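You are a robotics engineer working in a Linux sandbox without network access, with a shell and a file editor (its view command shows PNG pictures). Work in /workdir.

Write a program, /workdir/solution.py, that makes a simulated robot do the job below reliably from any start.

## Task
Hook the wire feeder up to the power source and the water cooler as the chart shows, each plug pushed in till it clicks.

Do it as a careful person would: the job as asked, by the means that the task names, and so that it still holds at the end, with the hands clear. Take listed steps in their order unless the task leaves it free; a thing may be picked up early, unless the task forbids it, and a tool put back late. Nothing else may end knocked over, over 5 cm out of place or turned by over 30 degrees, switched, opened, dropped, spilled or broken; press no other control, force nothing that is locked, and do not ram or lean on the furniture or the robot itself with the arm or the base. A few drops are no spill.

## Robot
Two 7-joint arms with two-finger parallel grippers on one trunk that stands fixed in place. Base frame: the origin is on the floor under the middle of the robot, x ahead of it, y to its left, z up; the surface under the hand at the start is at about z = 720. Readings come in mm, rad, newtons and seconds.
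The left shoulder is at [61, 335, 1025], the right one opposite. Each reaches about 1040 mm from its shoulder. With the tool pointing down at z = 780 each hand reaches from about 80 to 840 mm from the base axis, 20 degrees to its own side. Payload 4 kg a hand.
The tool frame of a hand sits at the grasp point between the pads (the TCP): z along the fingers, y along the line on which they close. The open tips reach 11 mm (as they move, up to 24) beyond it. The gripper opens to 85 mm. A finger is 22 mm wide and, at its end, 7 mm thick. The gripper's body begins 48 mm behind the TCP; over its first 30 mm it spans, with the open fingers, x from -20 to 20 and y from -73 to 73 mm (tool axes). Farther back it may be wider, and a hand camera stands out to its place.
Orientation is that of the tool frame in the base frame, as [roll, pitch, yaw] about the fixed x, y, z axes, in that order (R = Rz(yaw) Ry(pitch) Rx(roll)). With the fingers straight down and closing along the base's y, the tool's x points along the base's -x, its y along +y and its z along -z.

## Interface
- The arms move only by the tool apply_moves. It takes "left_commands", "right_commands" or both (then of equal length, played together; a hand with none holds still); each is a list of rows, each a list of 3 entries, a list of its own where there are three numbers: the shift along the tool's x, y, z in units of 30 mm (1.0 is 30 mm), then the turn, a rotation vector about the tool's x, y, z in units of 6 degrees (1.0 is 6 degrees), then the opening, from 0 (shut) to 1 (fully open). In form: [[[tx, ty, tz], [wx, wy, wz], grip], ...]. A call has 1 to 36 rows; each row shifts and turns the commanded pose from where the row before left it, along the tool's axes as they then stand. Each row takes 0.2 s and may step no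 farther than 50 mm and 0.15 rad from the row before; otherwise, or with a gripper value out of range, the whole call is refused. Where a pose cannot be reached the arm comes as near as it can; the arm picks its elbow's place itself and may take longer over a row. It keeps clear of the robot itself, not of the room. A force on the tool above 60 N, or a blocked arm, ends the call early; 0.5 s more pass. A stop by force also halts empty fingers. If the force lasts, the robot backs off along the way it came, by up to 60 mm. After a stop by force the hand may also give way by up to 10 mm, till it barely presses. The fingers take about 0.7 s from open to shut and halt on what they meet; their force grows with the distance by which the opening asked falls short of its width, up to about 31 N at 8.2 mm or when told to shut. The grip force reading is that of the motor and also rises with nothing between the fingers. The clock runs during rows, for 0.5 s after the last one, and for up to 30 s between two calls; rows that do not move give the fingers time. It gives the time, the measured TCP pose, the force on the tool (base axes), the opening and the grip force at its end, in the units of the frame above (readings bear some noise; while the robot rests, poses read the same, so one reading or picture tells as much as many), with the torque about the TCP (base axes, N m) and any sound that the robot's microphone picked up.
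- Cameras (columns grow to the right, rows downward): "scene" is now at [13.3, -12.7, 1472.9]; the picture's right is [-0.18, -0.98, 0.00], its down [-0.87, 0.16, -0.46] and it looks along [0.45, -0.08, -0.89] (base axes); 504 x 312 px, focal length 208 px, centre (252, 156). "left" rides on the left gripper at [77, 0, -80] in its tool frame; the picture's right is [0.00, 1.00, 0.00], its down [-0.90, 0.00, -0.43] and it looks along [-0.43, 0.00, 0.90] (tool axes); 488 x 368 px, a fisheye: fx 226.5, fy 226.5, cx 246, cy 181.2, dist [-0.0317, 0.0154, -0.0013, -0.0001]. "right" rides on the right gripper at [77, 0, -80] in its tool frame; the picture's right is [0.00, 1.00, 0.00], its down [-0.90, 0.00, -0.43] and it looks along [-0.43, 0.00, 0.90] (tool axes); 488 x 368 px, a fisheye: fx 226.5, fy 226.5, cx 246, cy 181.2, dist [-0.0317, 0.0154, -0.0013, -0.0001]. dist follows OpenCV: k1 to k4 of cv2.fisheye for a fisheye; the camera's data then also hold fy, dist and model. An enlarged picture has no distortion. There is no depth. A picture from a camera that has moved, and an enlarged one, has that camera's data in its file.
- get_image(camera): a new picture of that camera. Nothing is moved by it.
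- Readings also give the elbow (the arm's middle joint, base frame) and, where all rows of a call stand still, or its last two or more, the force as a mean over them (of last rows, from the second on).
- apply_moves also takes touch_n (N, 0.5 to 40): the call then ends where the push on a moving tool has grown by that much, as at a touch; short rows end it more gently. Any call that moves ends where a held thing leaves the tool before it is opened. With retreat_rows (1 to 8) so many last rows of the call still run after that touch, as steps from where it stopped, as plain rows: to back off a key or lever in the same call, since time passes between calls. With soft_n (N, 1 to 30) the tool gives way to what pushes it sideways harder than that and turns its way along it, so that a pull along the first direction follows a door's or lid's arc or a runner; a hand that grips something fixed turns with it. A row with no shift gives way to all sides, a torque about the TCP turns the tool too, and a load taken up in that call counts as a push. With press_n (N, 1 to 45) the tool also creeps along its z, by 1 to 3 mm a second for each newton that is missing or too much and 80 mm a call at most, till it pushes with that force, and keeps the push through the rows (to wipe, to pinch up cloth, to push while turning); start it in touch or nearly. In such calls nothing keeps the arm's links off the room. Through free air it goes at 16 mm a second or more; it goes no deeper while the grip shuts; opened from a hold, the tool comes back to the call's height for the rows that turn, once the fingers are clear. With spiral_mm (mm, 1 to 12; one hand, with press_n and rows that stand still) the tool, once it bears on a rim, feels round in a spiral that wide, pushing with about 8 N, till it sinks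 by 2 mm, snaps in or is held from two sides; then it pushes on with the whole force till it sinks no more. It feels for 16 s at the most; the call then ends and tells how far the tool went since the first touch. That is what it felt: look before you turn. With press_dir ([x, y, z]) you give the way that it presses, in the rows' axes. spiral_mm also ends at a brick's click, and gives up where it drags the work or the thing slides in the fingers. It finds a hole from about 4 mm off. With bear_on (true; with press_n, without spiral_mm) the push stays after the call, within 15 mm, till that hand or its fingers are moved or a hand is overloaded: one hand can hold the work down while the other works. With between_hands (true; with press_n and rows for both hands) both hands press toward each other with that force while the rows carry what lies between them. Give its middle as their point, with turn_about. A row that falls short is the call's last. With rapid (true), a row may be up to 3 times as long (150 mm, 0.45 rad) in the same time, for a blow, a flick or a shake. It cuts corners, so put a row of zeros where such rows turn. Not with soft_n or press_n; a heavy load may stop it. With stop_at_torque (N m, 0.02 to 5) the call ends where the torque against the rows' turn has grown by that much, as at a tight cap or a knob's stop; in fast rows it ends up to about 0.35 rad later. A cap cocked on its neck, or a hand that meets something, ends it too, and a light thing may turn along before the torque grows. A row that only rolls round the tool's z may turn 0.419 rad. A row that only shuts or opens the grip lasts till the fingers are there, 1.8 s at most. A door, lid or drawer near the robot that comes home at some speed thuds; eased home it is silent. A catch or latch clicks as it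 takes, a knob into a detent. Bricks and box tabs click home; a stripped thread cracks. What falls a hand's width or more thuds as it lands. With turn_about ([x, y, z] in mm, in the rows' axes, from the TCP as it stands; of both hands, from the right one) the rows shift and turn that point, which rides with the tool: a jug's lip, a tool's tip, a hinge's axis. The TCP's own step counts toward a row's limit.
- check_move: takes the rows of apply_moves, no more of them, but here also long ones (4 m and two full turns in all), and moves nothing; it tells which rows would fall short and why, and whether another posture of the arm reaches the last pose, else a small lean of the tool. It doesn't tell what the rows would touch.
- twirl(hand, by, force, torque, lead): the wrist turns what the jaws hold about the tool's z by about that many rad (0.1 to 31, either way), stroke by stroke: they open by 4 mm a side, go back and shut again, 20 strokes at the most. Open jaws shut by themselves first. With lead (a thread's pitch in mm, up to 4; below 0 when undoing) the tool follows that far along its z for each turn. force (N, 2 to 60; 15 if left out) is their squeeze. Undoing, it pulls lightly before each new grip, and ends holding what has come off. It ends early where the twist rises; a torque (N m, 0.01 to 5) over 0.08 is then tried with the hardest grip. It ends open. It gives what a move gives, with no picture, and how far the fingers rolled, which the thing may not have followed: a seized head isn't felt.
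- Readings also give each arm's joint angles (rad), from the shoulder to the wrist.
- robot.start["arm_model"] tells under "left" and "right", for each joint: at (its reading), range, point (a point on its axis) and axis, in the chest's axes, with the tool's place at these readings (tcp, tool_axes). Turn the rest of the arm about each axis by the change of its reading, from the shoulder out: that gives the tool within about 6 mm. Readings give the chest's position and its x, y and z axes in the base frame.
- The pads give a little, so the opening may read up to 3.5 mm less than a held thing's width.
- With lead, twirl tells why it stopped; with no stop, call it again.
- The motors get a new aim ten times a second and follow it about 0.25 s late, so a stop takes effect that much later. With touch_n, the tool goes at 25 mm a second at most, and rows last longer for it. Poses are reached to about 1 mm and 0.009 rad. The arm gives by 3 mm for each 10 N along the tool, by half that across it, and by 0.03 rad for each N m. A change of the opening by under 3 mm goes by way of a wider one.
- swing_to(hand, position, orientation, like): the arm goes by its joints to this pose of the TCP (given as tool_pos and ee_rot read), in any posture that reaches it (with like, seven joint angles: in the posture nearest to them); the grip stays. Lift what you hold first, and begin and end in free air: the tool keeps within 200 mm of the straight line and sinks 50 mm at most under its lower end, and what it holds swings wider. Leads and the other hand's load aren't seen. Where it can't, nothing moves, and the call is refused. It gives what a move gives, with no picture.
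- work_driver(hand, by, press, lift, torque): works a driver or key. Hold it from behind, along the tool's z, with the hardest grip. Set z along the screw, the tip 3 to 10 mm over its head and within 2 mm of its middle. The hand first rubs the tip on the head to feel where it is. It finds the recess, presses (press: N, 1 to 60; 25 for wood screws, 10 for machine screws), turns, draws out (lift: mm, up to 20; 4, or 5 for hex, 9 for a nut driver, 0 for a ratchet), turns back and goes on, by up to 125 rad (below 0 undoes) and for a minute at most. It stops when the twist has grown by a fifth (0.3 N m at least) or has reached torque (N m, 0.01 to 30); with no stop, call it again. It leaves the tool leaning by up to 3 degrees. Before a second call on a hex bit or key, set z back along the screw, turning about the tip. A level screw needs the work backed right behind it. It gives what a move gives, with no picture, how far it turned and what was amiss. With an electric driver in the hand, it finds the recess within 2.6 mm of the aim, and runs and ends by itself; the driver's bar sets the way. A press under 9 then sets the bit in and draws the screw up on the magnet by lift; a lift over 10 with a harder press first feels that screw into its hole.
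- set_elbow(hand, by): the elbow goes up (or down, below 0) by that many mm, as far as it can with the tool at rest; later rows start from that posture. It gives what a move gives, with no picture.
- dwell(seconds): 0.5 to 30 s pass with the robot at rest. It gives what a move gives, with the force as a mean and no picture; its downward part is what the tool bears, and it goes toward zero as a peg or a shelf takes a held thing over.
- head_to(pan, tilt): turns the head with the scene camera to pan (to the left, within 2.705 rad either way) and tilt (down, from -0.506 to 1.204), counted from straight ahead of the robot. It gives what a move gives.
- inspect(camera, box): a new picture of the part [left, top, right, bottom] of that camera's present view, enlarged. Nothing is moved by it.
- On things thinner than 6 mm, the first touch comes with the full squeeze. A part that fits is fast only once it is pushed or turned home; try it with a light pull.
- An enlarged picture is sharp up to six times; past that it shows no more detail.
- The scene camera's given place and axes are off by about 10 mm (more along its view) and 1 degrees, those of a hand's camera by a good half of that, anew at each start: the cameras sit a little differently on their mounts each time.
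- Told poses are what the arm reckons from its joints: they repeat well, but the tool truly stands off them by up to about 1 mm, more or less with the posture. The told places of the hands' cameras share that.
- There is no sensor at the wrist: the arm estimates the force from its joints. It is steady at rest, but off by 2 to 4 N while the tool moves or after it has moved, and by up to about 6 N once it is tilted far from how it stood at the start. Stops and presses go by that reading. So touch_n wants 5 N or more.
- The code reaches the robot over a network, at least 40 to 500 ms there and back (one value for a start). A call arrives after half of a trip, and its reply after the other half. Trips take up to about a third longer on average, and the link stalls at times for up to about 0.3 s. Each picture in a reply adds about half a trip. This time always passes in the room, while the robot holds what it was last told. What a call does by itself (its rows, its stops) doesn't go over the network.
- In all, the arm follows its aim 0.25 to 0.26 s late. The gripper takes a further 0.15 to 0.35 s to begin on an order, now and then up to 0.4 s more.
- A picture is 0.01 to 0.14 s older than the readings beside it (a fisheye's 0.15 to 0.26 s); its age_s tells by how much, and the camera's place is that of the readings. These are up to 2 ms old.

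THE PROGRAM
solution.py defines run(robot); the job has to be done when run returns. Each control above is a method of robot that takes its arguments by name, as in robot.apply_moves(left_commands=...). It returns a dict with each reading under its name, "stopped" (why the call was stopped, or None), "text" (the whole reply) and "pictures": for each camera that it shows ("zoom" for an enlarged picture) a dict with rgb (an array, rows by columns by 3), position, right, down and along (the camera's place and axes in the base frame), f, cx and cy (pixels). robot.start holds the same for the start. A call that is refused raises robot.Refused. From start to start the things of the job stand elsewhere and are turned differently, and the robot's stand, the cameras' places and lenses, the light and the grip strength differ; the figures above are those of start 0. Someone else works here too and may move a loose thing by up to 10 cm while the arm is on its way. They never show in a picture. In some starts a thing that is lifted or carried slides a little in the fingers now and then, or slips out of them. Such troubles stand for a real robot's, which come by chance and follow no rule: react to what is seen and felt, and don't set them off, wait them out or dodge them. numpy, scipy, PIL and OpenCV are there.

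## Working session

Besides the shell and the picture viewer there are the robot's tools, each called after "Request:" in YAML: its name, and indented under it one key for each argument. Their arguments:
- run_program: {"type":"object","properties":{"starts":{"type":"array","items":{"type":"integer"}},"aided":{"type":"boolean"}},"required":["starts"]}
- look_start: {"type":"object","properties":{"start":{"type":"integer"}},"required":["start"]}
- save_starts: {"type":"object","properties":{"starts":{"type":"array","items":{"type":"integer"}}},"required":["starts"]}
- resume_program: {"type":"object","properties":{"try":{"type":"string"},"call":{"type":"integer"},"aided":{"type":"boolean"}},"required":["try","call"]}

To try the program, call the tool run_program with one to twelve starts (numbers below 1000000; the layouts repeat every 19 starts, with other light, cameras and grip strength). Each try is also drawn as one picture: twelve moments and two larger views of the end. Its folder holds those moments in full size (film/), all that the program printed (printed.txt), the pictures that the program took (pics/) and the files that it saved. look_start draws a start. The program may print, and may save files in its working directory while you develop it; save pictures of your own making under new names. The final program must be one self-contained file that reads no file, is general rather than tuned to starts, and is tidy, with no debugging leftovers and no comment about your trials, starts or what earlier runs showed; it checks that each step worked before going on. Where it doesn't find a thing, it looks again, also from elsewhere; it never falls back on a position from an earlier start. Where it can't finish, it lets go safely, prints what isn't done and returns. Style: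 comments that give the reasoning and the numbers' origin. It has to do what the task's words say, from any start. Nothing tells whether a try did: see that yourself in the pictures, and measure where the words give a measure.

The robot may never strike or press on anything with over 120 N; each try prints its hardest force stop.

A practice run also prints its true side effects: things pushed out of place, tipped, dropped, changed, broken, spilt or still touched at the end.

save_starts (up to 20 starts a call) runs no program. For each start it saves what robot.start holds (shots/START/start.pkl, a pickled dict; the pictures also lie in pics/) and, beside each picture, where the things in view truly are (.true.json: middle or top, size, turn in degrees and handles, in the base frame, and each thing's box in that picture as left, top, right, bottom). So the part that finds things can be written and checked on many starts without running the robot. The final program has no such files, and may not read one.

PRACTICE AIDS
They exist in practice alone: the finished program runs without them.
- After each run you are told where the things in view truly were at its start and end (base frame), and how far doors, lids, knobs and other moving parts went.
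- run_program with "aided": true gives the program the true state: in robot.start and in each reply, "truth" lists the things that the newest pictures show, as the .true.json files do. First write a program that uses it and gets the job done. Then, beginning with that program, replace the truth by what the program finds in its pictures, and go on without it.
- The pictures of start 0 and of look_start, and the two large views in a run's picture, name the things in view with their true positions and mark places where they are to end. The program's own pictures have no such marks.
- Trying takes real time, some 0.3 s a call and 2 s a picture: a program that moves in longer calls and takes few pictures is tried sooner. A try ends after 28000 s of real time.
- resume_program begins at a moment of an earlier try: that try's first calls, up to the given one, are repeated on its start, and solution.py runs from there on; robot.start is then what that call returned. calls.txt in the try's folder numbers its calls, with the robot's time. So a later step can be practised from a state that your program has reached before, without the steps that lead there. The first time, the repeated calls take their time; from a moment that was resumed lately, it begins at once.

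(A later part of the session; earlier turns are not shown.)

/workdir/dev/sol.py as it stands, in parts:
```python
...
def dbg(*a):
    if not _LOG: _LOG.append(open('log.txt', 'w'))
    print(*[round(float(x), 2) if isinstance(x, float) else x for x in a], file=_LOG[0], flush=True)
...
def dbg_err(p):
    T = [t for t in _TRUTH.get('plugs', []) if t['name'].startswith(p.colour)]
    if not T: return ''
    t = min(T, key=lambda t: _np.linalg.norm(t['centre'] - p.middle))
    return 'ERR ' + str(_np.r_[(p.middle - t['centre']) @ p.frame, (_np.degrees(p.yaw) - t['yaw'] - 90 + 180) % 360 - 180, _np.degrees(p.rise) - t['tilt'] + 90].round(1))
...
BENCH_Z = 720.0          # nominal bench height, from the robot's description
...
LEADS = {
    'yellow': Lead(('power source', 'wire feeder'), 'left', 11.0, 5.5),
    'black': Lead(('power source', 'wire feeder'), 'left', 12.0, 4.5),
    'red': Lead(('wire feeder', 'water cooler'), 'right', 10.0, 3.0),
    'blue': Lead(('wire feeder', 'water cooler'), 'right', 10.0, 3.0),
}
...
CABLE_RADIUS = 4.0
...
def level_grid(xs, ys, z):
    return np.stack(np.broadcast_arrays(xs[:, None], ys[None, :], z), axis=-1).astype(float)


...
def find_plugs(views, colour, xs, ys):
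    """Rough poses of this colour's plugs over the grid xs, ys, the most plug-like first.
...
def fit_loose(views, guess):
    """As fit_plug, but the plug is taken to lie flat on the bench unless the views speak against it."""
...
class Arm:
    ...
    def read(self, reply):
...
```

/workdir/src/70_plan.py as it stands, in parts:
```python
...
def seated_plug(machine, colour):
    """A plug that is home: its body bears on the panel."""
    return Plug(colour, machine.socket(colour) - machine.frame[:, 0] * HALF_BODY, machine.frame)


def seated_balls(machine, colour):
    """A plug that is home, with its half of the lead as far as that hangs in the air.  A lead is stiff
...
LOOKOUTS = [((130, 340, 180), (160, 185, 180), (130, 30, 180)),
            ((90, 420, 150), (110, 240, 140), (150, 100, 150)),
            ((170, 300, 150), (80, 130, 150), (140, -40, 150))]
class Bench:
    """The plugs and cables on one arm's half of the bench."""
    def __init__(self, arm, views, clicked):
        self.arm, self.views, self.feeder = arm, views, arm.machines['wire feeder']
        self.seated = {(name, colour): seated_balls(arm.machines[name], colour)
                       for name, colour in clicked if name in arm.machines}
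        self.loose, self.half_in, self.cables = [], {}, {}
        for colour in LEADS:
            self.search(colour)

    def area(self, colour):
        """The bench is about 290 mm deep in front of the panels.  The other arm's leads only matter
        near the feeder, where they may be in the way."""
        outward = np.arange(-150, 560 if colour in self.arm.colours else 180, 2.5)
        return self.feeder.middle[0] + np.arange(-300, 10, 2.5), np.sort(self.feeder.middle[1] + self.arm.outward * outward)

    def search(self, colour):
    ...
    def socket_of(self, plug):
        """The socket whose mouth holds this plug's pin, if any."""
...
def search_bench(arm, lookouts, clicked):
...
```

```bash
cd /workdir; cat src/60_survey.py src/70_plan.py
```

```text
# ---------------------------------------------------------------------------------------------
# The survey
# ---------------------------------------------------------------------------------------------
def spot_machines(robot, pan, tilt):
    """Rough poses of the three machines from the head camera (good to about 30 mm)."""
    reply = robot.head_to(pan=pan, tilt=tilt)
    if 'scene' not in reply.get('pictures', {}):
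        reply = robot.get_image(camera='scene')
    whole = View(reply['pictures']['scene'])

    def search(name, near, reach):
        box = whole.box_round(corners(near, [reach[0] + 30, reach[1] + 140, 20]))
        reply = robot.inspect(camera='scene', box=box)
        dbg_view(None, View(reply['pictures']['zoom']), reply)  #DBG
        machine = find_machine(View(reply['pictures']['zoom']), name, near, reach)
        if machine is None:
            raise Trouble(f"the head camera didn't find the {name}'s sockets")
        return machine

    # The feeder is searched for in the whole stretch ahead that both arms reach, the others beside it.
    feeder = search('wire feeder', np.array([640.0, 0.0, BENCH_Z + SOCKET_UP]), (200, 200))
    return {name: feeder if name == feeder.name else search(name, feeder.middle + [0, offset, 0], (70, 70))
            for name, (offset, _) in MACHINES.items()}


def survey(arm, rough):
    """Measure the sockets on this arm's side together with the mount of its camera.

    Shifts of the hand alone would leave the camera's offset unknown, so the hand also turns and
    leans between the pictures.
    """
    colours = arm.colours
    machines = [Machine(name, rough[name].middle) for name in LEADS[colours[0]].machines]
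    outer, feeder = machines if arm.side == 'left' else machines[::-1]
    views = []

    def look_at(machine, back, up, yaw=0.0, rise=0.0):
        pair = np.mean([machine.socket(c) for c in colours], axis=0)
        yaw *= arm.outward
        arm.travel((pair + turned(yaw) @ [-back, 0, up], tool_frame(yaw, rise)), step=40)
        views.append(arm.look())
        return views[-1]

    # First from a distance that is safe in spite of the head camera's error.
    for machine in (outer, feeder):
        for back, up in [(100, 110), (80, 150), (130, 90)]:
            found = find_machine(look_at(machine, back, up), machine.name, machine.middle, (50, 50), colours)
            if found is not None:
                machine.middle = found.middle
                break
    arm.mount, seen = adjust(views, machines, arm.mount)
    if {m.name for _, m, _ in seen} != {m.name for m in machines}:
        raise Trouble(f"the {arm.side} hand's camera didn't find the sockets")
    # The turned views are taken with the fingertips above the ledge, whatever the mount's error.
    stations = [(feeder, 60, 45, 0.0, 0.0), (feeder, 80, 70, 0.6, 0.0), (feeder, 80, 70, -0.45, 0.0),
                (outer, 90, 45, 0.0, 0.3), (outer, 80, 70, 0.6, 0.0), (outer, 70, 90, -0.45, -0.2),
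                (outer, 60, 45, 0.0, 0.0)]
    for station in stations:
        look_at(*station)
        arm.mount, seen = adjust(views, machines, arm.mount)
    for machine in machines:
        if sum(m is machine for _, m, _ in seen) < 6:
            raise Trouble(f"the {machine.name}'s sockets couldn't be measured")
    arm.machines = {m.name: m for m in machines}
    dbg('survey', arm.side, arm.mount, len(seen), [(m.middle, np.degrees(m.yaw)) for m in machines])  #DBG


# ---------------------------------------------------------------------------------------------
# Room for the hand
# ---------------------------------------------------------------------------------------------
Grasp = namedtuple('Grasp', 'pos frame opening cost')


def hand_points(opening):
    """Points on the hand's outer surface, in its tool frame.

    The outline is from the robot's description and from the hand camera's pictures: the fingers
    thicken from 7 mm at the tip to the knuckles, which span 73 mm a side at any opening.
    """
    half, back = opening / 2, np.arange(0, 101, 4.0)
    knots = [0, 10, 30, 48, 68, 85]
    wide = np.interp(back, knots, [11, 11, 12, 14, 20, 20])
    outer = np.interp(back, knots, [half + 7, half + 14, half + 18, half + 32, min(half + 48, 73), 73])
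    z = fingertip_reach(opening) - back
    fingers = [np.c_[wide * a, side * (half + b * (outer - half)), z]
               for side in (-1, 1) for a in (-1, -0.5, 0, 0.5, 1) for b in (0, 0.33, 0.67, 1)]
    round_ = np.linspace(0, 2 * np.pi, 12, endpoint=False)
    wrist = [(48 * np.cos(a), 48 * np.sin(a), z) for a in round_ for z in (-78, -150, -230, -320)]
    return np.vstack([*fingers, wrist, corners(CAMERA_IN_TOOL, [28, 50, 30])])


def room_to_machines(points, machines):
    """The least distance to the machines, each taken as an endless wall with a ledge."""
    room = np.inf
    for machine in machines.values():
        x, _, z = ((points - machine.middle) @ machine.frame).T
        room = min(room, np.minimum(np.maximum(-x, z + SOCKET_UP - LEDGE_UP), LEDGE_DEPTH - x).min())
    return room


def balls(plug):
    """The plug, pin and boot as a row of balls (x, y, z, radius)."""
    along = np.arange(-HALF_BODY - BOOT_LENGTH, HALF_BODY + PIN_LENGTH, 4.0)
    radius = np.where(abs(along) < HALF_BODY - 4, plug.radius, CABLE_RADIUS + 1.5)
    return np.c_[plug.middle + np.outer(along, plug.axis), radius]


def cable_balls(points):
    return np.c_[points, np.full(len(points), CABLE_RADIUS)]


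def seated_plug(machine, colour):
    """A plug that is home: its body bears on the panel."""
    return Plug(colour, machine.socket(colour) - machine.frame[:, 0] * HALF_BODY, machine.frame)


def seated_balls(machine, colour):
    """A plug that is home, with its half of the lead as far as that hangs in the air.  A lead is stiff
    and stands out in a half circle; a short one hardly sags, a long one reaches the bench."""
    plug = seated_plug(machine, colour)
    ends = {name: MACHINES[name][0] + MACHINES[name][1][colour] for name in LEADS[colour].machines}
    half_span = np.mean(list(ends.values())) - ends[machine.name]
    arc = np.linspace(0, np.pi / 2, 50)
    sag = np.interp(abs(half_span), [77, 152], [8, SOCKET_UP - CABLE_RADIUS])
    cable = np.c_[-HALF_BODY - BOOT_LENGTH - 0.93 * abs(half_span) * np.sin(arc), half_span * (1 - np.cos(arc)),
                  -sag * np.sin(arc) ** 2]
    return np.vstack([balls(plug), cable_balls(plug.place(cable[cable[:, 2] > -30]))])


def plan_grasps(arm, middle, yaw, rise, radius, fixed, loose):
    """The ways to grip a round thing across its axis, the best first.

    The hand must clear the machines and the fixed balls, and should clear the loose ones.  Its
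    camera stays on the cable's side and its wrist never leans toward the pin, since a plug could
    not be brought to its socket otherwise.
    """
    if not arm.yaw_range[0] <= yaw * arm.outward <= arm.yaw_range[1]:
        return []
    fixed, loose = [things[np.linalg.norm(things[:, :3] - middle, axis=1) < 150]
                    for things in (np.vstack([np.zeros((0, 4)), *group]) for group in (fixed, loose))]
    grasps, axis, shut = [], turned(yaw, rise)[:, 0], hand_points(2 * radius)
    for gap in (8.0, 4.0):                       # between each pad and the thing, on the way down
        opened = hand_points(2 * (radius + gap))
        hand = cKDTree(opened)
        for lean, roll, along in product((0.1, 0.28, 0.45), (0.0, 0.25, -0.25), (0.0, -7.0, 7.0, -12.0)):
            frame = tool_frame(yaw, max(rise, 0) + lean, roll)
            # The fingers reach 8 mm past the axis, or less where the bench is in the way.
            pos = middle + along * axis - frame[:, 2] * (fingertip_reach(2 * radius) - 8)
            lowest = pos[2] + (shut @ frame[2]).min()
            past = 8 - max(0.0, BENCH_Z + min(2.5, radius / 3) - lowest) / -frame[2, 2]
            pos = pos - frame[:, 2] * (8 - past)
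            hard, soft = [np.min(hand.query((things[:, :3] - pos) @ frame)[0] - things[:, 3], initial=np.inf)
                          for things in (fixed, loose)]
            room = min(hard, room_to_machines(pos + opened @ frame.T, arm.machines))
            if room > 3 and past > 1:
                # A plain grip costs 0, and each mm that is missing from a comfortable margin about 1.
                cost = (max(0, 8 - room) + 2 * max(0, 2 - soft) + max(0, 5 - past) + 8 * (lean - 0.1) +
                        10 * abs(roll) + (along / 8) ** 2 + (8 - gap) / 3)
                grasps.append(Grasp(pos, frame, 2 * (radius + gap), cost))
    return sorted(grasps, key=lambda grasp: grasp.cost)


# ---------------------------------------------------------------------------------------------
# What lies on the bench
# ---------------------------------------------------------------------------------------------
# Places for the hand, as (back from the panel, outward from the feeder's middle, up from the
# sockets).  The first set sees the whole of one arm's half; the others see it from elsewhere.
LOOKOUTS = [((130, 340, 180), (160, 185, 180), (130, 30, 180)),
            ((90, 420, 150), (110, 240, 140), (150, 100, 150)),
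            ((170, 300, 150), (80, 130, 150), (140, -40, 150))]


class Bench:
    """The plugs and cables on one arm's half of the bench."""

    def __init__(self, arm, views, clicked):
        self.arm, self.views, self.feeder = arm, views, arm.machines['wire feeder']
        self.seated = {(name, colour): seated_balls(arm.machines[name], colour)
                       for name, colour in clicked if name in arm.machines}
        self.loose, self.half_in, self.cables = [], {}, {}
        for colour in LEADS:
            self.search(colour)

    def area(self, colour):
        """The bench is about 290 mm deep in front of the panels.  The other arm's leads only matter
        near the feeder, where they may be in the way."""
        outward = np.arange(-150, 560 if colour in self.arm.colours else 180, 2.5)
        return self.feeder.middle[0] + np.arange(-300, 10, 2.5), np.sort(self.feeder.middle[1] + self.arm.outward * outward)

    def search(self, colour):
        xs, ys = self.area(colour)
        plugs = []
        for guess in find_plugs(self.views, colour, xs, ys):
            plug = fit_loose(self.views, guess)
            dbg('   found', colour, guess.score, plug.score, plug.middle, np.degrees([plug.yaw, plug.rise]), dbg_err(plug))  #DBG
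            if guess.score + plug.score > 1.4 and all(np.linalg.norm(plug.middle - p.middle) > 16 for p in plugs):
                plugs.append(plug)
        open_ends = 2 - sum(c == colour for _, c in self.seated)
        for plug in plugs:
            socket = self.socket_of(plug)
            if socket not in self.seated and open_ends > 0:
                open_ends -= 1
                if socket:
                    self.half_in[socket] = plug
                else:
                    self.loose.append(plug)
        grid = level_grid(xs, ys, BENCH_Z + CABLE_RADIUS)
        likeness = colour_at(self.views, colour, grid)
        # A cable's middle line is a ridge of the blurred map.
        near, wide = cv2.GaussianBlur(likeness, (0, 0), 0.8), cv2.GaussianBlur(likeness, (0, 0), 3.0)
        points = grid[(near > 0.55) & (near - wide > 0.25) & (near > 0.85 * cv2.dilate(near, np.ones((3, 3))))]
        for plug in plugs:
            local = (points - plug.middle) @ plug.frame
            points = points[(abs(local[:, 0]) > HALF_BODY + BOOT_LENGTH) | (abs(local[:, 1]) > plug.radius + 8)]
        self.cables[colour] = points

    def socket_of(self, plug):
        """The socket whose mouth holds this plug's pin, if any."""
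        for name, machine in self.arm.machines.items():
            if plug.colour in machine.offsets:
                tip = (plug.tip - machine.socket(plug.colour)) @ machine.frame
                if tip[0] > -8 and np.hypot(*tip[1:]) < 14:
                    return name, plug.colour
        return None

    def open_machines(self, colour):
        return [self.arm.machines[name] for name in LEADS[colour].machines
                if (name, colour) not in self.seated and (name, colour) not in self.half_in]

    def obstacles(self, colour, but=None):
        """The fixed and the loose balls that a hand on this lead has to mind."""
        # While its other end is loose, a lead doesn't stand out in its half circle.
        fixed = [things[things[:, 3] > CABLE_RADIUS] if c == colour else things for (_, c), things in self.seated.items()]
        fixed += [balls(plug) for plug in self.half_in.values() if plug is not but]
        loose = [balls(plug) for plug in self.loose if plug is not but]
        return fixed, loose + [cable_balls(points) for c, points in self.cables.items() if but or c != colour]

    def grasps(self, plug, seen_as=None, also_fixed=()):
        pose, (fixed, loose) = seen_as or plug, self.obstacles(plug.colour, but=plug)
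        return plan_grasps(self.arm, pose.middle, pose.yaw, pose.rise, pose.radius, fixed + list(also_fixed), loose)

    def grip_cost(self, plug):
        return min((grasp.cost for grasp in self.grasps(plug)), default=np.inf)

    def machine_for(self, plug):
        """Of a lead's two loose ends the left one, looking along the pins, goes to the left machine."""
        machines = self.open_machines(plug.colour)
        partner = [p for p in self.loose if p.colour == plug.colour and p is not plug]
        if len(machines) == 2 and partner:
            heading = plug.axis + partner[0].axis + [0.5, 0, 0]      # ahead, where the pins disagree
            return machines[0] if np.cross(heading, plug.middle - partner[0].middle)[2] > 0 else machines[1]
        return min(machines, key=lambda machine: np.linalg.norm(machine.socket(plug.colour) - plug.middle))

    def would_cover(self, plug):
        """The other leads with a plug that could no longer be gripped well once this one is in."""
        extra = [seated_balls(self.machine_for(plug), plug.colour)]
        covered = set()
        for other in self.loose:
            if other.colour != plug.colour:
                before, after = self.grasps(other), self.grasps(other, also_fixed=extra)
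                if before and (not after or after[0].cost > before[0].cost + 6):
                    covered.add(other.colour)
        return covered

    def is_woven_under(self, colour):
        """Whether this lead crosses just once beneath its neighbour, and would hook it if it went first.

        One of its plugs then lies outside the neighbour's two, and no picture shows it unbroken.
        """
        ends = [plug.middle for plug in self.loose if plug.colour == colour]
        others = [plug.middle for plug in self.loose if plug.colour in self.arm.colours and plug.colour != colour]
        if len(ends) < 2 or len(others) < 2:
            return False
        chord = others[1] - others[0]
        if sum(0 < (end - others[0]) @ chord < chord @ chord for end in ends) != 1:
            return False
        for view in self.views:
            pixels = view.project(ends)
            if view.shows(pixels).all():
                patches = cv2.connectedComponents((colour_maps(view)[colour] > 0.4).astype(np.uint8))[1]
                first, second = (patches[int(row), int(column)] for column, row in pixels)
                if first == second > 0:
                    return False
        return True


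def search_bench(arm, lookouts, clicked):
    feeder, views = arm.machines['wire feeder'], []
    places = [feeder.middle + [-back, out * arm.outward, up] for back, out, up in lookouts]
    arm.grip = 1.0                               # open, the fingers hide less
    for place in places[::1 if abs(places[0][1] - arm.pos[1]) < abs(places[-1][1] - arm.pos[1]) else -1]:
        arm.travel(arm.raised(130), (place, tool_frame()), step=40)
        views.append(arm.look())
    dbg('bench', arm.side, sorted(clicked))  #DBG
    return Bench(arm, views, clicked)
```

```bash
cd /workdir; cat src/80_act.py
```

```text
# ---------------------------------------------------------------------------------------------
# Handling a plug
# ---------------------------------------------------------------------------------------------
class Hold:
    """A plug in the fingers, kept in the tool's frame."""

    def __init__(self, arm, plug):
        self.arm, self.colour = arm, plug.colour
        # Shutting the fingers has centred it and laid it along the pads.
        self.middle = (plug.middle - arm.pos) @ arm.frame * [1, 0, 1]
        axis = unit(plug.axis @ arm.frame * [1, 0, 1])
        self.frame = np.c_[axis, [0, 1, 0], np.cross(axis, [0, 1, 0])]

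    @property
    def plug(self):
        return Plug(self.colour, self.arm.pos + self.arm.frame @ self.middle, self.arm.frame @ self.frame)

    def before(self, machine, distance):
        """The tool's pose with the plug in line with its socket and the pin's tip this far from the panel."""
        middle = machine.socket(self.colour) - machine.frame[:, 0] * (distance + HALF_BODY + PIN_LENGTH)
        tool = machine.frame @ self.frame.T
        return middle - tool @ self.middle, tool

    def in_view(self, machine):
        """As before, at the distance from which the camera sees the plug's front against the bare
        panel, below the ring of its own colour."""
        back, _, up = (CAMERA_IN_TOOL - self.middle) @ self.frame * [-1, 1, 1] + [HALF_BODY, 0, -11]
        return self.before(machine, np.clip(28 * back / max(up, 1) - PIN_LENGTH, 20, 80))

    def depth_in(self, machine):
        return (self.plug.tip - machine.socket(self.colour)) @ machine.frame[:, 0]

    def measure(self):
        """See how it really sits; gives how far its tip is from where it was thought to be."""
        if self.arm.width < 2 * self.plug.radius - 3.5:
            raise Trouble(f'the {self.colour} plug is no longer in the fingers')
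        before = self.plug
        seen = fit_held(self.arm.look(before.place(corners([0, 0, 0], [48, 24, 16]))), before)
        dbg('   held', self.colour, seen.score, (seen.middle - before.middle) @ before.frame, np.degrees(seen.rise - before.rise), dbg_err(seen))  #DBG
        if seen.score < 0.4:                     # nothing better is known; the socket will be felt for
            return 0.0
        self.middle, self.frame = (seen.middle - self.arm.pos) @ self.arm.frame, self.arm.frame.T @ seen.frame
        return np.linalg.norm(seen.tip - before.tip)


def short_of(grasp, distance):
    """The hand comes and goes along its fingers, so that it needs no more room than at the grasp."""
    return grasp.pos - distance * grasp.frame[:, 2], grasp.frame


def hover_over(arm, grasp):
    """90 mm short of a grasp the tips clear the plugs that are in, and the camera looks past them."""
    arm.grip = grasp.opening / 85.0
    arm.travel(arm.raised(110), short_of(grasp, 90), step=35)


def close_on(arm, grasp, width, opening=0.0):
    """Go down over a thing, feeling for what may be in the way, and shut the fingers on it."""
    arm.grip = grasp.opening / 85.0
    arm.travel(short_of(grasp, 85), short_of(grasp, 70), step=12)
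    arm.move(short_of(grasp, 12), short_of(grasp, 0), step=4, touch_n=8)
    missing = (grasp.pos - arm.pos) @ grasp.frame[:, 2]
    if missing > 3:
        raise Trouble(f'the fingers met something {missing:.0f} mm short of the grip')
    arm.set_opening(opening)
    if not width - 3.5 < arm.width < width + 3.5:          # the pads give; the corners stand 2 mm proud
        raise Trouble(f'the fingers shut to {arm.width:.0f} mm instead of {width:.0f}')


def take(bench, plug, choice):
    """Grip the plug, after a closer look: somebody may have moved it since the bench was searched."""
    arm = bench.arm
    grasps = bench.grasps(plug)
    if not grasps:
        raise Trouble(f"there's no room to grip the {plug.colour} plug")
    hover_over(arm, grasps[0])
    close = arm.look(corners(plug.middle, [50, 50, 20]))
    # The close picture alone decides where it is; the others only add its height and slope.
    seen = fit_plug([close], fit_loose(bench.views + [close], plug), [6, 6, 0.2, 0.01, 0.2])
    filled = colour_at([close], plug.colour, seen.place(level_grid(np.arange(-17, 18, 2), np.arange(-5, 6, 2), 0))).mean()
    dbg('   close', plug.colour, seen.score, filled, seen.middle, np.degrees([seen.yaw, seen.rise]), dbg_err(seen))  #DBG
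    grasps = bench.grasps(plug, seen)
    if seen.score < 0.3 or filled < 0.6 or not grasps:
        raise Trouble(f"the {plug.colour} plug isn't where it was seen")
    grasp = grasps[min(choice, len(grasps) - 1)]
    dbg('   grasp', grasp.pos, np.degrees(arm.angles(grasp.frame)), grasp.opening, grasp.cost, len(grasps))  #DBG
    close_on(arm, grasp, 2 * plug.radius)
    return Hold(arm, seen)


def carry(bench, hold, machine):
    """Lift the plug and bring it before its socket: low, unless it has to pass over another lead."""
    arm, plug, socket = hold.arm, hold.plug, machine.socket(hold.colour)
    goal, frame = hold.in_view(machine)
    way = np.linspace(plug.middle, goal + frame @ hold.middle, 30)[:, :2]
    height = socket[2]
    for things in bench.obstacles(hold.colour)[0]:
        passed = things[cKDTree(way).query(things[:, :2])[0] < 45]
        height = np.max(passed[:, 2] + passed[:, 3] + 20, initial=height)
    # It comes back from the panel before it turns, as the pin would swing into it.
    back = np.array([min(0.0, socket[0] - 60 - plug.middle[0]), 0, 0])
    start = arm.aim_pos - 15 * arm.aim_frame[:, 2]
    lifted = np.array([*(start + back)[:2], arm.aim_pos[2] + height - plug.middle[2]])
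    # A lead weighs little, so 12 N means that it is caught on something.
    arm.travel((start, arm.aim_frame), (lifted, arm.aim_frame), (goal + (height - socket[2]) * UP, frame),
               (goal, frame), step=10, touch_n=12)


def line_up(hold, machine):
    """Set the plug in line with the socket, once a measurement agrees with how it was thought to sit."""
    arm = hold.arm
    for _ in range(4):
        change = hold.measure()
        pos, frame = hold.before(machine, -PIN_LENGTH)
        if room_to_machines(pos + hand_points(arm.width + 10) @ frame.T, arm.machines) < 0:
            raise Trouble(f'the {hold.colour} plug sits too badly in the fingers')
        if change < 3.0:
            arm.travel(hold.before(machine, 12), hold.before(machine, 5), step=6)
            return
        arm.travel(hold.in_view(machine), step=6)
    raise Trouble(f'the {hold.colour} plug keeps sliding in the fingers')


def push_home(hold, machine):
    """The catch takes about 12 N; from about 28 N on the plug slides in the fingers."""
    for force in (18, 23):
        if hold.arm.heard_click and hold.depth_in(machine) > PIN_LENGTH - 2.5:
            break
        hold.arm.press(machine.frame[:, 0], force)


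def insert(hold, machine):
    """Feel the pin into the socket, and push it till it clicks."""
    arm = hold.arm
    for _ in range(3):
        line_up(hold, machine)
        arm.heard_click = False
        arm.move(hold.before(machine, -8), step=1.5, touch_n=7)
        dbg('   depth', hold.depth_in(machine))  #DBG
        if hold.depth_in(machine) < 4:           # on the rim
            arm.press(machine.frame[:, 0], 18, spiral_mm=5)
        if hold.depth_in(machine) > 4:
            push_home(hold, machine)
        dbg('   depth', hold.depth_in(machine), arm.heard_click)  #DBG
        if arm.heard_click:
            return
        arm.travel((arm.pos - machine.frame[:, 0] * (hold.depth_in(machine) + 8), arm.frame), hold.in_view(machine), step=4)
    raise Trouble(f"the {hold.colour} plug didn't click in at the {machine.name}")


def let_go(arm):
    """Open just enough to free what is held, and draw back along the fingers."""
    if arm.holding:
        arm.set_opening(arm.width + 9)
    arm.aim_here()
    distance = max(0.0, BENCH_Z + 130 - arm.pos[2]) / -arm.frame[2, 2]
    arm.move((arm.pos - distance * arm.frame[:, 2], arm.frame), step=12)


def put_down(arm):
    """After trouble: lay what is still held on the open bench, and let go."""
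    if arm.holding and arm.pos[2] > BENCH_Z + 45:
        clear = np.array([min(arm.pos[0], arm.machines['wire feeder'].middle[0] - 110), *arm.pos[1:]])
        arm.aim_here()
        if not arm.move((clear, arm.frame), step=5, touch_n=10):
            arm.move(([*clear[:2], BENCH_Z + 29], arm.frame), step=4, touch_n=6)
    let_go(arm)


def is_home(arm, machine, colour):
    """Whether, seen from above, a plug of this colour stands in the socket with its body at the panel."""
    home = seated_plug(machine, colour)
    arm.travel(arm.raised(130), (home.place([-5, 0, 80]), tool_frame(machine.yaw)))
    view = arm.look(corners(home.middle - 12 * home.axis, [42, 35, 15]))
    best = max((fit_plug([view], home.changed(np.array([-out, 0, 0, 0, 0])), [6, 2, 0.2, 0.005, 0.03], 'seated')
                for out in (0, 8)), key=lambda plug: plug.score)
    gap = (home.middle - best.middle) @ home.axis
    dbg('   gap', machine.name, colour, gap, best.score, dbg_err(best))  #DBG
    # The catch acts in the last 4 mm; a plug that is home but droops reads up to 2 mm.
    return best.score > 0.45 and gap < 2.8


def pull_clear(bench, colour, end):
    """Draw the end of a lead whose plug can't be gripped, or seen, into the open by its cable."""
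    arm, points = bench.arm, bench.cables[colour]
    options = []
    for point in points[np.argsort(np.linalg.norm(points - end, axis=1))][:150:6]:
        near = points[np.linalg.norm(points - point, axis=1) < 13]
        if len(near) >= 7:
            direction = np.linalg.svd(near - near.mean(0))[2][0]
            grasps = plan_grasps(arm, near.mean(0), wrapped(2 * np.arctan2(direction[1], direction[0])) / 2, 0.0,
                                 CABLE_RADIUS, *bench.obstacles(colour))
            options += [(grasp.cost + np.linalg.norm(point - end) / 8, grasp) for grasp in grasps[:1]]
    if not options:
        raise Trouble(f'neither the {colour} plug nor its cable can be gripped')
    grasp = min(options, key=lambda option: option[0])[1]
    dbg('   cable grasp', grasp.pos, np.degrees(arm.angles(grasp.frame)), grasp.opening, grasp.cost)  #DBG
    hover_over(arm, grasp)
    close_on(arm, grasp, 2 * CABLE_RADIUS, opening=2.0)
    # It goes 90 mm toward the open bench before this lead's sockets or, if it is there already, on
    # away from the end; but not to the bench's edge.
    open_bench = np.mean([arm.machines[name].socket(colour) for name in LEADS[colour].machines], axis=0) - [230, 0, 0]
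    pull, away = (open_bench - grasp.pos) * [1, 0.5, 0], unit((grasp.pos - end) * [1, 1, 0])
    pull *= min(1.0, 90 / np.linalg.norm(pull))
    pull += away * (90 - np.linalg.norm(pull))
    pull[0] = max(pull[0], open_bench[0] - 10 - grasp.pos[0])
    # Meanwhile the hand turns the end halfway toward the machines.
    yaw, rise, roll = arm.angles(grasp.frame)
    heading = yaw if grasp.frame[:, 0] @ away > 0 else wrapped(yaw + np.pi)
    yaw = arm.outward * np.clip(arm.outward * (yaw - heading / 2), *arm.yaw_range)
    # A lead slides with far less than 7 N, and a plug that is in holds more.
    arm.move((grasp.pos + 4 * UP, grasp.frame), (grasp.pos + pull + 4 * UP, tool_frame(yaw, rise, roll)),
             step=4, touch_n=7)
    let_go(arm)
```

```bash
cd /workdir; cat src/90_job.py; cat src/05_dbg.py; cat dev/build.py
```

```text
# ---------------------------------------------------------------------------------------------
# The job
# ---------------------------------------------------------------------------------------------
AWKWARD = 14.0           # the cost of a grip at which a finger would land squarely on something loose


class Job:
    def __init__(self, robot):
        self.robot = robot
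        self.arms = [Arm(robot, 'left'), Arm(robot, 'right')]
        self.sockets = [(name, colour) for colour, lead in LEADS.items() for name in lead.machines]
        self.clicked = set()
        self.tried = {colour: [] for colour in LEADS}    # 'grip' or 'pull', since a plug of that lead went in

    def open_sockets(self, arm):
        return [s for s in self.sockets if s[1] in arm.colours and s not in self.clicked]

    def tried_twice(self, colour, what):
        return self.tried[colour][-2:] == [what, what]

    def connect(self, bench, plug, machine):
        arm, tried = bench.arm, self.tried[plug.colour]
        dbg('connect', plug.colour, machine.name)  #DBG
        tried.append('grip')
        hold = take(bench, plug, choice=(tried.count('grip') - 1) % 3)
        if plug in bench.half_in.values():
            arm.heard_click = False
            push_home(hold, machine)
        else:
            carry(bench, hold, machine)
            insert(hold, machine)
        let_go(arm)
        if not is_home(arm, machine, plug.colour):
            raise Trouble(f"the {plug.colour} plug isn't seen home in the {machine.name}")
        self.clicked.add((machine.name, plug.colour))
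        tried.clear()

    def end_to_fetch(self, bench, colour, looked_again):
        """The end of this lead that should first be drawn into the open, if any."""
        plugs = [plug for plug in bench.loose if plug.colour == colour]
        for plug in sorted(plugs, key=bench.grip_cost, reverse=True):
            if bench.grip_cost(plug) > AWKWARD or self.tried_twice(colour, 'grip'):
                return plug.place([-HALF_BODY - BOOT_LENGTH, 0, 0])
        if len(plugs) < len(bench.open_machines(colour)):
            if not looked_again:
                raise Trouble(f"a {colour} plug isn't seen")
            cable = bench.cables[colour]
            if len(cable):                       # the lost end is the part farthest from the known one
                known = [plug.middle for plug in plugs]
                known += [things[0, :3] for (_, c), things in bench.seated.items() if c == colour]
                return cable[np.argmax(np.linalg.norm(cable - (known or [cable.mean(0)])[0], axis=1))]
        return None

    def step(self, bench, patient, looked_again):
        """Do the best next thing with this arm; False if the other arm should go first."""
        arm = bench.arm
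        for (name, colour), plug in bench.half_in.items():
            if colour in arm.colours:
                self.connect(bench, plug, arm.machines[name])
                return True
        ready = [plug for plug in bench.loose if plug.colour in arm.colours and bench.grasps(plug)]
        # An end that is hemmed in or out of sight is fetched first, while its lead still lies free.
        # If two pulls haven't helped, the plugs that can be gripped have their turn.
        for colour in sorted(arm.colours, key=lambda c: len(self.tried[c])):
            if not (ready and self.tried_twice(colour, 'pull')):
                end = self.end_to_fetch(bench, colour, looked_again)
                if end is not None:
                    self.tried[colour].append('pull')
                    pull_clear(bench, colour, end)
                    return True
        if not ready:
            raise Trouble(f'no loose plug is seen on the {arm.side}')

        covered = {plug: bench.would_cover(plug) for plug in ready}
        begun = {colour for _, colour in self.clicked}
        # A lead that is begun is finished; an upper lead goes before one that is woven under it; a
        # plug goes before another covers it; the short leads go before the long ones round them; and
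        # the feeder's end goes first, as the other end then swings outward, away from its neighbours.
        plug = min(ready, key=lambda p: (p.colour not in begun, bench.is_woven_under(p.colour), len(covered[p]),
                                         arm.colours.index(p.colour), bench.machine_for(p) is not bench.feeder))
        dbg('   choose', [(p.colour, bench.machine_for(p).name[:5], bench.is_woven_under(p.colour), covered[p]) for p in ready])  #DBG
        if patient and covered[plug] - set(arm.colours):
            dbg('yield')  #DBG
            return False
        self.connect(bench, plug, bench.machine_for(plug))
        return True

    def work(self, arm, patient):
        """Fill this arm's sockets; after a setback it searches from other places."""
        setbacks = 0
        for _ in range(12):                      # three steps to a socket before the other arm has a turn
            if not self.open_sockets(arm) or setbacks > len(LOOKOUTS):
                return
            try:
                bench = search_bench(arm, LOOKOUTS[setbacks % len(LOOKOUTS)], self.clicked)
                if not self.step(bench, patient, looked_again=setbacks > 0):
                    return
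                setbacks = 0
            except (Trouble, self.robot.Refused) as trouble:
                report(trouble)
                put_down(arm)
                setbacks += 1

    def check(self, arm):
        """Look at this arm's plugs once more, as the work since may have pulled on their leads."""
        for name, colour in sorted((s for s in self.clicked if s[1] in arm.colours),
                                   key=lambda s: arm.outward * arm.machines[s[0]].socket(s[1])[1]):
            if not is_home(arm, arm.machines[name], colour):
                self.clicked.remove((name, colour))

    def measure_sockets(self):
        """Both hands do this before anything is plugged in, as a plug hides its ring."""
        for pan, tilt in [(0.0, 0.9), (0.25, 0.75), (-0.25, 1.05)]:
            for arm in self.arms:
                arm.park()
            try:
                rough = spot_machines(self.robot, pan, tilt)
                for arm in self.arms:
                    if not arm.machines:
                        survey(arm, rough)
                        arm.park()
                return
            except (Trouble, self.robot.Refused) as trouble:
                report(trouble)
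        raise Trouble("the sockets couldn't be measured")

    def do(self):
        for arm in self.arms:
            arm.take_posture()
        self.measure_sockets()
        for round_ in range(4):
            for arm in self.arms:
                if self.open_sockets(arm):
                    self.work(arm, patient=round_ == 0)
                    arm.park()
            if len(self.clicked) == len(self.sockets):
                for arm in self.arms[::-1]:
                    self.check(arm)
                    arm.park()
                if len(self.clicked) == len(self.sockets):
                    return


def report(trouble):
    print(f'Setback: {trouble}.')
    dbg('TROUBLE', trouble)  #DBG


def run(robot):
    job = Job(robot)
    try:
        job.do()
    except (Trouble, robot.Refused) as trouble:
        report(trouble)
        for arm in job.arms:
            put_down(arm)
            arm.park()
    missing = [f'{colour} at the {name}' for name, colour in job.sockets if (name, colour) not in job.clicked]
    print('Not plugged in: ' + ', '.join(missing) + '.' if missing else 'All eight plugs are clicked in.')
import pickle as _pk, numpy as _np
_np.set_printoptions(precision=2, suppress=True, linewidth=220, legacy='1.25')
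_LOG = []
_TRUTH = {}
_N = [0]
def dbg(*a):
    if not _LOG: _LOG.append(open('log.txt', 'w'))
    print(*[round(float(x), 2) if isinstance(x, float) else x for x in a], file=_LOG[0], flush=True)
def dbg_truth(reply):
    t = [x for x in (reply.get('truth') or []) if 'plug' in x['name']]
    if t: _TRUTH['plugs'] = t
def dbg_move(arm, r, options):
    dbg_truth(r)
    note = ' '.join(l for l in r['text'].split('\n') if l.startswith(('heard', 'the ')))
    dbg(f"      mv {r['time']:.0f}s", arm.side[0], arm.pos, _np.degrees(arm.angles(arm.frame)).round(1), 'F', arm.force, 'w', arm.width, options or '', (r['stopped'] or '')[:90], note[:150])
def dbg_view(arm, view, r):
    import cv2 as c
    dbg_truth(r)
    _N[0] += 1
    view.num = _N[0]
    pic = dict(list(r['pictures'].values())[0])
    pic['png'] = c.imencode('.png', _np.asarray(pic.pop('rgb'))[:, :, ::-1])[1].tobytes()
    d = dict(pic=pic, truth=[x for x in (r.get('truth') or []) if 'plug' in x['name']], num=_N[0])
    if arm: d.update(side=arm.side, mount=arm.mount, pos=arm.pos, frame=arm.frame, width=arm.width, machines={k: (m.middle, m.yaw) for k, m in arm.machines.items()})
    with open('views.pkl', 'ab') as f: _pk.dump(d, f)
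    dbg('      view', _N[0])
def dbg_err(p):
    T = [t for t in _TRUTH.get('plugs', []) if t['name'].startswith(p.colour)]
    if not T: return ''
    t = min(T, key=lambda t: _np.linalg.norm(t['centre'] - p.middle))
    return 'ERR ' + str(_np.r_[(p.middle - t['centre']) @ p.frame, (_np.degrees(p.yaw) - t['yaw'] - 90 + 180) % 360 - 180, _np.degrees(p.rise) - t['tilt'] + 90].round(1))
"""build.py [final] [extra files] : joins src/*.py into solution.py (and dev/sol.py for offline use)"""
import glob,sys,re
args=sys.argv[1:]; final='final' in args; extra=[a for a in args if a!='final']
fs=sorted(glob.glob('/workdir/src/[1-9]*.py'))
txt=''.join(open(f).read() for f in fs+extra)
if final:
    txt=''.join(l for l in txt.splitlines(True) if '#DBG' not in l).rstrip()+'\n'
else:
    txt=open('/workdir/src/05_dbg.py').read()+txt
    open('/workdir/dev/sol.py','w').write(txt)
open('/workdir/solution.py','w').write(txt)
compile(txt,'solution.py','exec')
```

```bash
cd /workdir; cp -r src src_bak_$(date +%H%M); python3 - <<'E'
import re
p='src/70_plan.py'; s=open(p).read()
old=s[s.index("    def __init__(self, arm, views, clicked):"):s.index("    def area(self, colour):")]
new='''    def __init__(self, arm, views, clicked, hopeful=False):
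        self.arm, self.views, self.feeder = arm, views, arm.machines['wire feeder']
        self.seated = {(name, colour): seated_balls(arm.machines[name], colour)
                       for name, colour in clicked if name in arm.machines}
        self.loose, self.half_in, self.cables = [], {}, {}
        for colour in LEADS:
            self.search(colour, LIKELY_PLUG if hopeful and colour in arm.colours else SURE_PLUG)

'''
s=s.replace(old,new)
old=s[s.index("    def search(self, colour):"):s.index("        grid = level_grid(xs, ys, BENCH_Z + CABLE_RADIUS)")]
new='''    def search(self, colour, least_merit):
        xs, ys = self.area(colour)
        fits = [(guess, fit_loose(self.views, guess)) for guess in find_plugs(self.views, colour, xs, ys)]
        known = [seated_plug(self.arm.machines[name], colour) for name, c in self.seated if c == colour]
        open_ends, plugs = 2 - len(known), []
        for guess, plug in sorted(fits, key=lambda fit: -fit[0].score - fit[1].score):
            merit = guess.score + plug.score
            dbg('   found', colour, guess.score, plug.score, plug.middle, np.degrees([plug.yaw, plug.rise]), dbg_err(plug))  #DBG
            if merit < LIKELY_PLUG or any(np.linalg.norm(plug.middle - p.middle) < 16 for p in plugs):
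                continue
            plugs.append(plug)
            socket = self.socket_of(plug)
            on_known = socket in self.seated or any(np.linalg.norm(plug.middle - p.middle) < 30 for p in known)
            if merit > least_merit and open_ends > 0 and not on_known:
                open_ends -= 1
                if socket:
                    self.half_in[socket] = plug
                else:
                    self.loose.append(plug)
'''
s=s.replace(old,new)
s=s.replace('''            ((170, 300, 150), (80, 130, 150), (140, -40, 150))]

''','''            ((170, 300, 150), (80, 130, 150), (140, -40, 150))]

# A find's merit is the sum of its scores for shape and for edges.  A bend or a crossing of cables
# stays under the first limit; a plug that is partly hidden or glints can sink to the second.
SURE_PLUG, LIKELY_PLUG = 1.4, 1.1

''')
s=s.replace("def search_bench(arm, lookouts, clicked):","def search_bench(arm, lookouts, clicked, hopeful):")
s=s.replace("    return Bench(arm, views, clicked)","    return Bench(arm, views, clicked, hopeful)")
open(p,'w').write(s)
p='src/80_act.py'; s=open(p).read()
s=s.replace("if seen.score < 0.3 or filled < 0.6 or not grasps:","if seen.score < 0.3 or seen.score + filled < LIKELY_PLUG or not grasps:")
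open(p,'w').write(s)
p='src/90_job.py'; s=open(p).read()
s=s.replace('''        """Fill this arm's sockets; after a setback it searches from other places."""''','''        """Fill this arm's sockets.  After a setback it searches from other places, and every other
        time it also takes a doubtful find for a plug, which the close look then has to bear out."""''')
s=s.replace("bench = search_bench(arm, LOOKOUTS[setbacks % len(LOOKOUTS)], self.clicked)","bench = search_bench(arm, LOOKOUTS[setbacks % len(LOOKOUTS)], self.clicked, hopeful=setbacks % 2 == 1)")
open(p,'w').write(s)
E
python3 dev/build.py; cat dev/t_bench.py; cat dev/anom.py; ls; ls runs 2>/dev/null | tail
```

```text
"""t_bench.py RUN:n,n,n ... : the bench analysis on logged views"""
from ut import *
import sol
sol.dbg=lambda *a:print(*[round(float(x),2) if isinstance(x,float) else x for x in a]) if '-v' in sys.argv else None
class A: pass
ims=[]
for a in sys.argv[1:]:
    if a[0]=='-':continue
    run,ns,*cl=a.split(':');V=load_views(run);vs=[V[int(n)] for n in ns.split(',')]
    arm=A();arm.side=vs[0].side;arm.outward=1 if arm.side=='left' else -1;arm.machines=vs[0].machines;arm.yaw_range=(-1.6,1.9)
    arm.colours=[c for c,l in LEADS.items() if l.hand==arm.side]
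    sol._TRUTH['plugs']=[t for v in vs for t in v.d['truth']]
    names=dict(p='power source',f='wire feeder',c='water cooler');cols=dict(y='yellow',k='black',r='red',b='blue')
    clicked={(names[x[0]],cols[x[1]]) for x in (cl[0].split(',') if cl else [])}
    t=time.time();b=Bench(arm,vs,clicked);print(a,'t%.1f'%(time.time()-t))
    for p in b.loose:
        if p.colour in arm.colours:
            g=b.grasps(p);print('  ',p.colour,p.middle.round(),round(np.degrees(p.yaw)),b.machine_for(p).name,g and round(g[0].cost,1),b.would_cover(p))
    v=vs[len(vs)//2];im=draw(v,b.loose+list(b.half_in.values()),2)
    for c,P in list(b.cables.items())+[('s',x[:,:3]) for x in b.seated.values()]:
        for u in v.project(P)*2:cv2.circle(im,tuple(u.astype(int)),1,(255,0,255) if c=='s' else (255,255,255),-1)
    ims.append(im[:460,100:-100])
mont(ims,'v/a.png',2)
"""anom.py RUNPREFIX : unusual lines of the logs"""
import sys,glob,re,numpy as np
num=r'-?\d+\.?\d*(?:e-?\d+)?'
for d in sorted(sum([glob.glob(f'/workdir/runs/{a}*') for a in sys.argv[1:]],[])):
    try:L=open(d+'/log.txt').read().split('\n')
    except FileNotFoundError: continue
    out=[];v=0;gaps=[];held=[];spir=0;cur=''
    for l in L:
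        s=l.strip();n=[float(x) for x in re.findall(num,s)]
        bad=False
        if s.startswith('view'):v=int(n[0]);continue
        if s.startswith('connect'):cur=s[8:]
        if s.startswith(('TROUBLE','cable grasp','yield','swing refused')):bad=True
        if s.startswith('held'):
            held.append(n[0]);bad=n[0]<0.6 or np.linalg.norm(n[1:4])>4 or abs(n[4])>9 or (len(n)>5 and (np.linalg.norm(n[6:8])>4 or abs(n[9])>4))
        if s.startswith('gap'):gaps.append(n[0]);bad=abs(n[0])>1.2 or n[1]<0.65
        if s.startswith('close'):bad=n[0]<0.55 or n[1]<0.8
        if s.startswith('grasp'):bad=n[7]>6
        if s.startswith('depth') and s.endswith('False'):bad=True
        if s.startswith('mv'):
            spir+='spiral' in s
            m=re.search(r'F \[(.*?)\]',s);F=np.linalg.norm([float(x) for x in m.group(1).split()])
            tail=s.split('}')[-1] if '}' in s else s.split(' w ')[1][5:]
            bad=F>26 or (tail.strip() not in('','heard: snap') and "'touch_n': 7" not in s and 'spiral' not in s)
        if bad:out.append(f'   v{v} [{cur}] {s[:170]}')
    print(d.split('/')[-1],'held %.2f'%min(held or [0]),len(held),'gaps %.1f..%.1f'%(min(gaps or [0]),max(gaps or [0])),'spirals',spir)
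    print(*out,sep='\n',end='\n' if out else '')
dev
pics
runs
shots
solution.py
src
src_bak_1534
start0
v
014_start46
014_start50
014_start52
014_start54
015_start109
015_start63
015_start64
015_start71
015_start83
015_start90
```

```bash
cd /workdir; grep -n "view\|bench\|TROUBLE" runs/015_start109/log.txt | awk '/bench/{print p2,p1,p0,$0} /view/{p2=p1;p1=p0;p0=$3} /TROUBLE/{print}' | cut -c1-150 | head -30
```

```text
22 23 24 60:bench left []
68:TROUBLE a yellow plug isn't seen
25 26 27 76:bench left []
95:TROUBLE the fingers shut to 21 mm instead of 8
28 29 30 105:bench left []
121:TROUBLE the fingers met something 14 mm short of the grip
31 32 33 130:bench left []
37 38 39 168:bench left [('wire feeder', 'yellow')]
176:TROUBLE a yellow plug isn't seen
40 41 42 184:bench left [('wire feeder', 'yellow')]
204:TROUBLE the fingers met something 4 mm short of the grip
43 44 45 212:bench left [('wire feeder', 'yellow')]
228:TROUBLE the fingers shut to 21 mm instead of 8
46 47 48 237:bench left [('wire feeder', 'yellow')]
52 53 54 275:bench left [('wire feeder', 'black'), ('wire feeder', 'yellow')]
58 59 60 314:bench left [('power source', 'black'), ('wire feeder', 'black'), ('wire feeder', 'yellow')]
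322:TROUBLE a yellow plug isn't seen
61 62 63 330:bench left [('power source', 'black'), ('wire feeder', 'black'), ('wire feeder', 'yellow')]
346:TROUBLE the fingers met something 19 mm short of the grip
64 65 66 354:bench left [('power source', 'black'), ('wire feeder', 'black'), ('wire feeder', 'yellow')]
367:TROUBLE the fingers met something 19 mm short of the grip
67 68 69 377:bench right [('power source', 'black'), ('wire feeder', 'black'), ('wire feeder', 'yellow')]
73 74 75 420:bench right [('power source', 'black'), ('wire feeder', 'black'), ('wire feeder', 'red'), ('wire feeder', 'yellow')]
79 80 81 464:bench right [('power source', 'black'), ('water cooler', 'red'), ('wire feeder', 'black'), ('wire feeder', 'red'), ('wire feeder', 'yello
85 86 87 508:bench right [('power source', 'black'), ('water cooler', 'red'), ('wire feeder', 'black'), ('wire feeder', 'blue'), ('wire feeder', 'red'
91 92 93 552:bench left [('power source', 'black'), ('water cooler', 'blue'), ('water cooler', 'red'), ('wire feeder', 'black'), ('wire feeder', 'blue
560:TROUBLE a yellow plug isn't seen
94 95 96 568:bench left [('power source', 'black'), ('water cooler', 'blue'), ('water cooler', 'red'), ('wire feeder', 'black'), ('wire feeder', 'blue
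589:TROUBLE the fingers shut to 21 mm instead of 8
97 98 99 598:bench left [('power source', 'black'), ('water cooler', 'blue'), ('water cooler', 'red'), ('wire feeder', 'black'), ('wire feeder', 'blue
```

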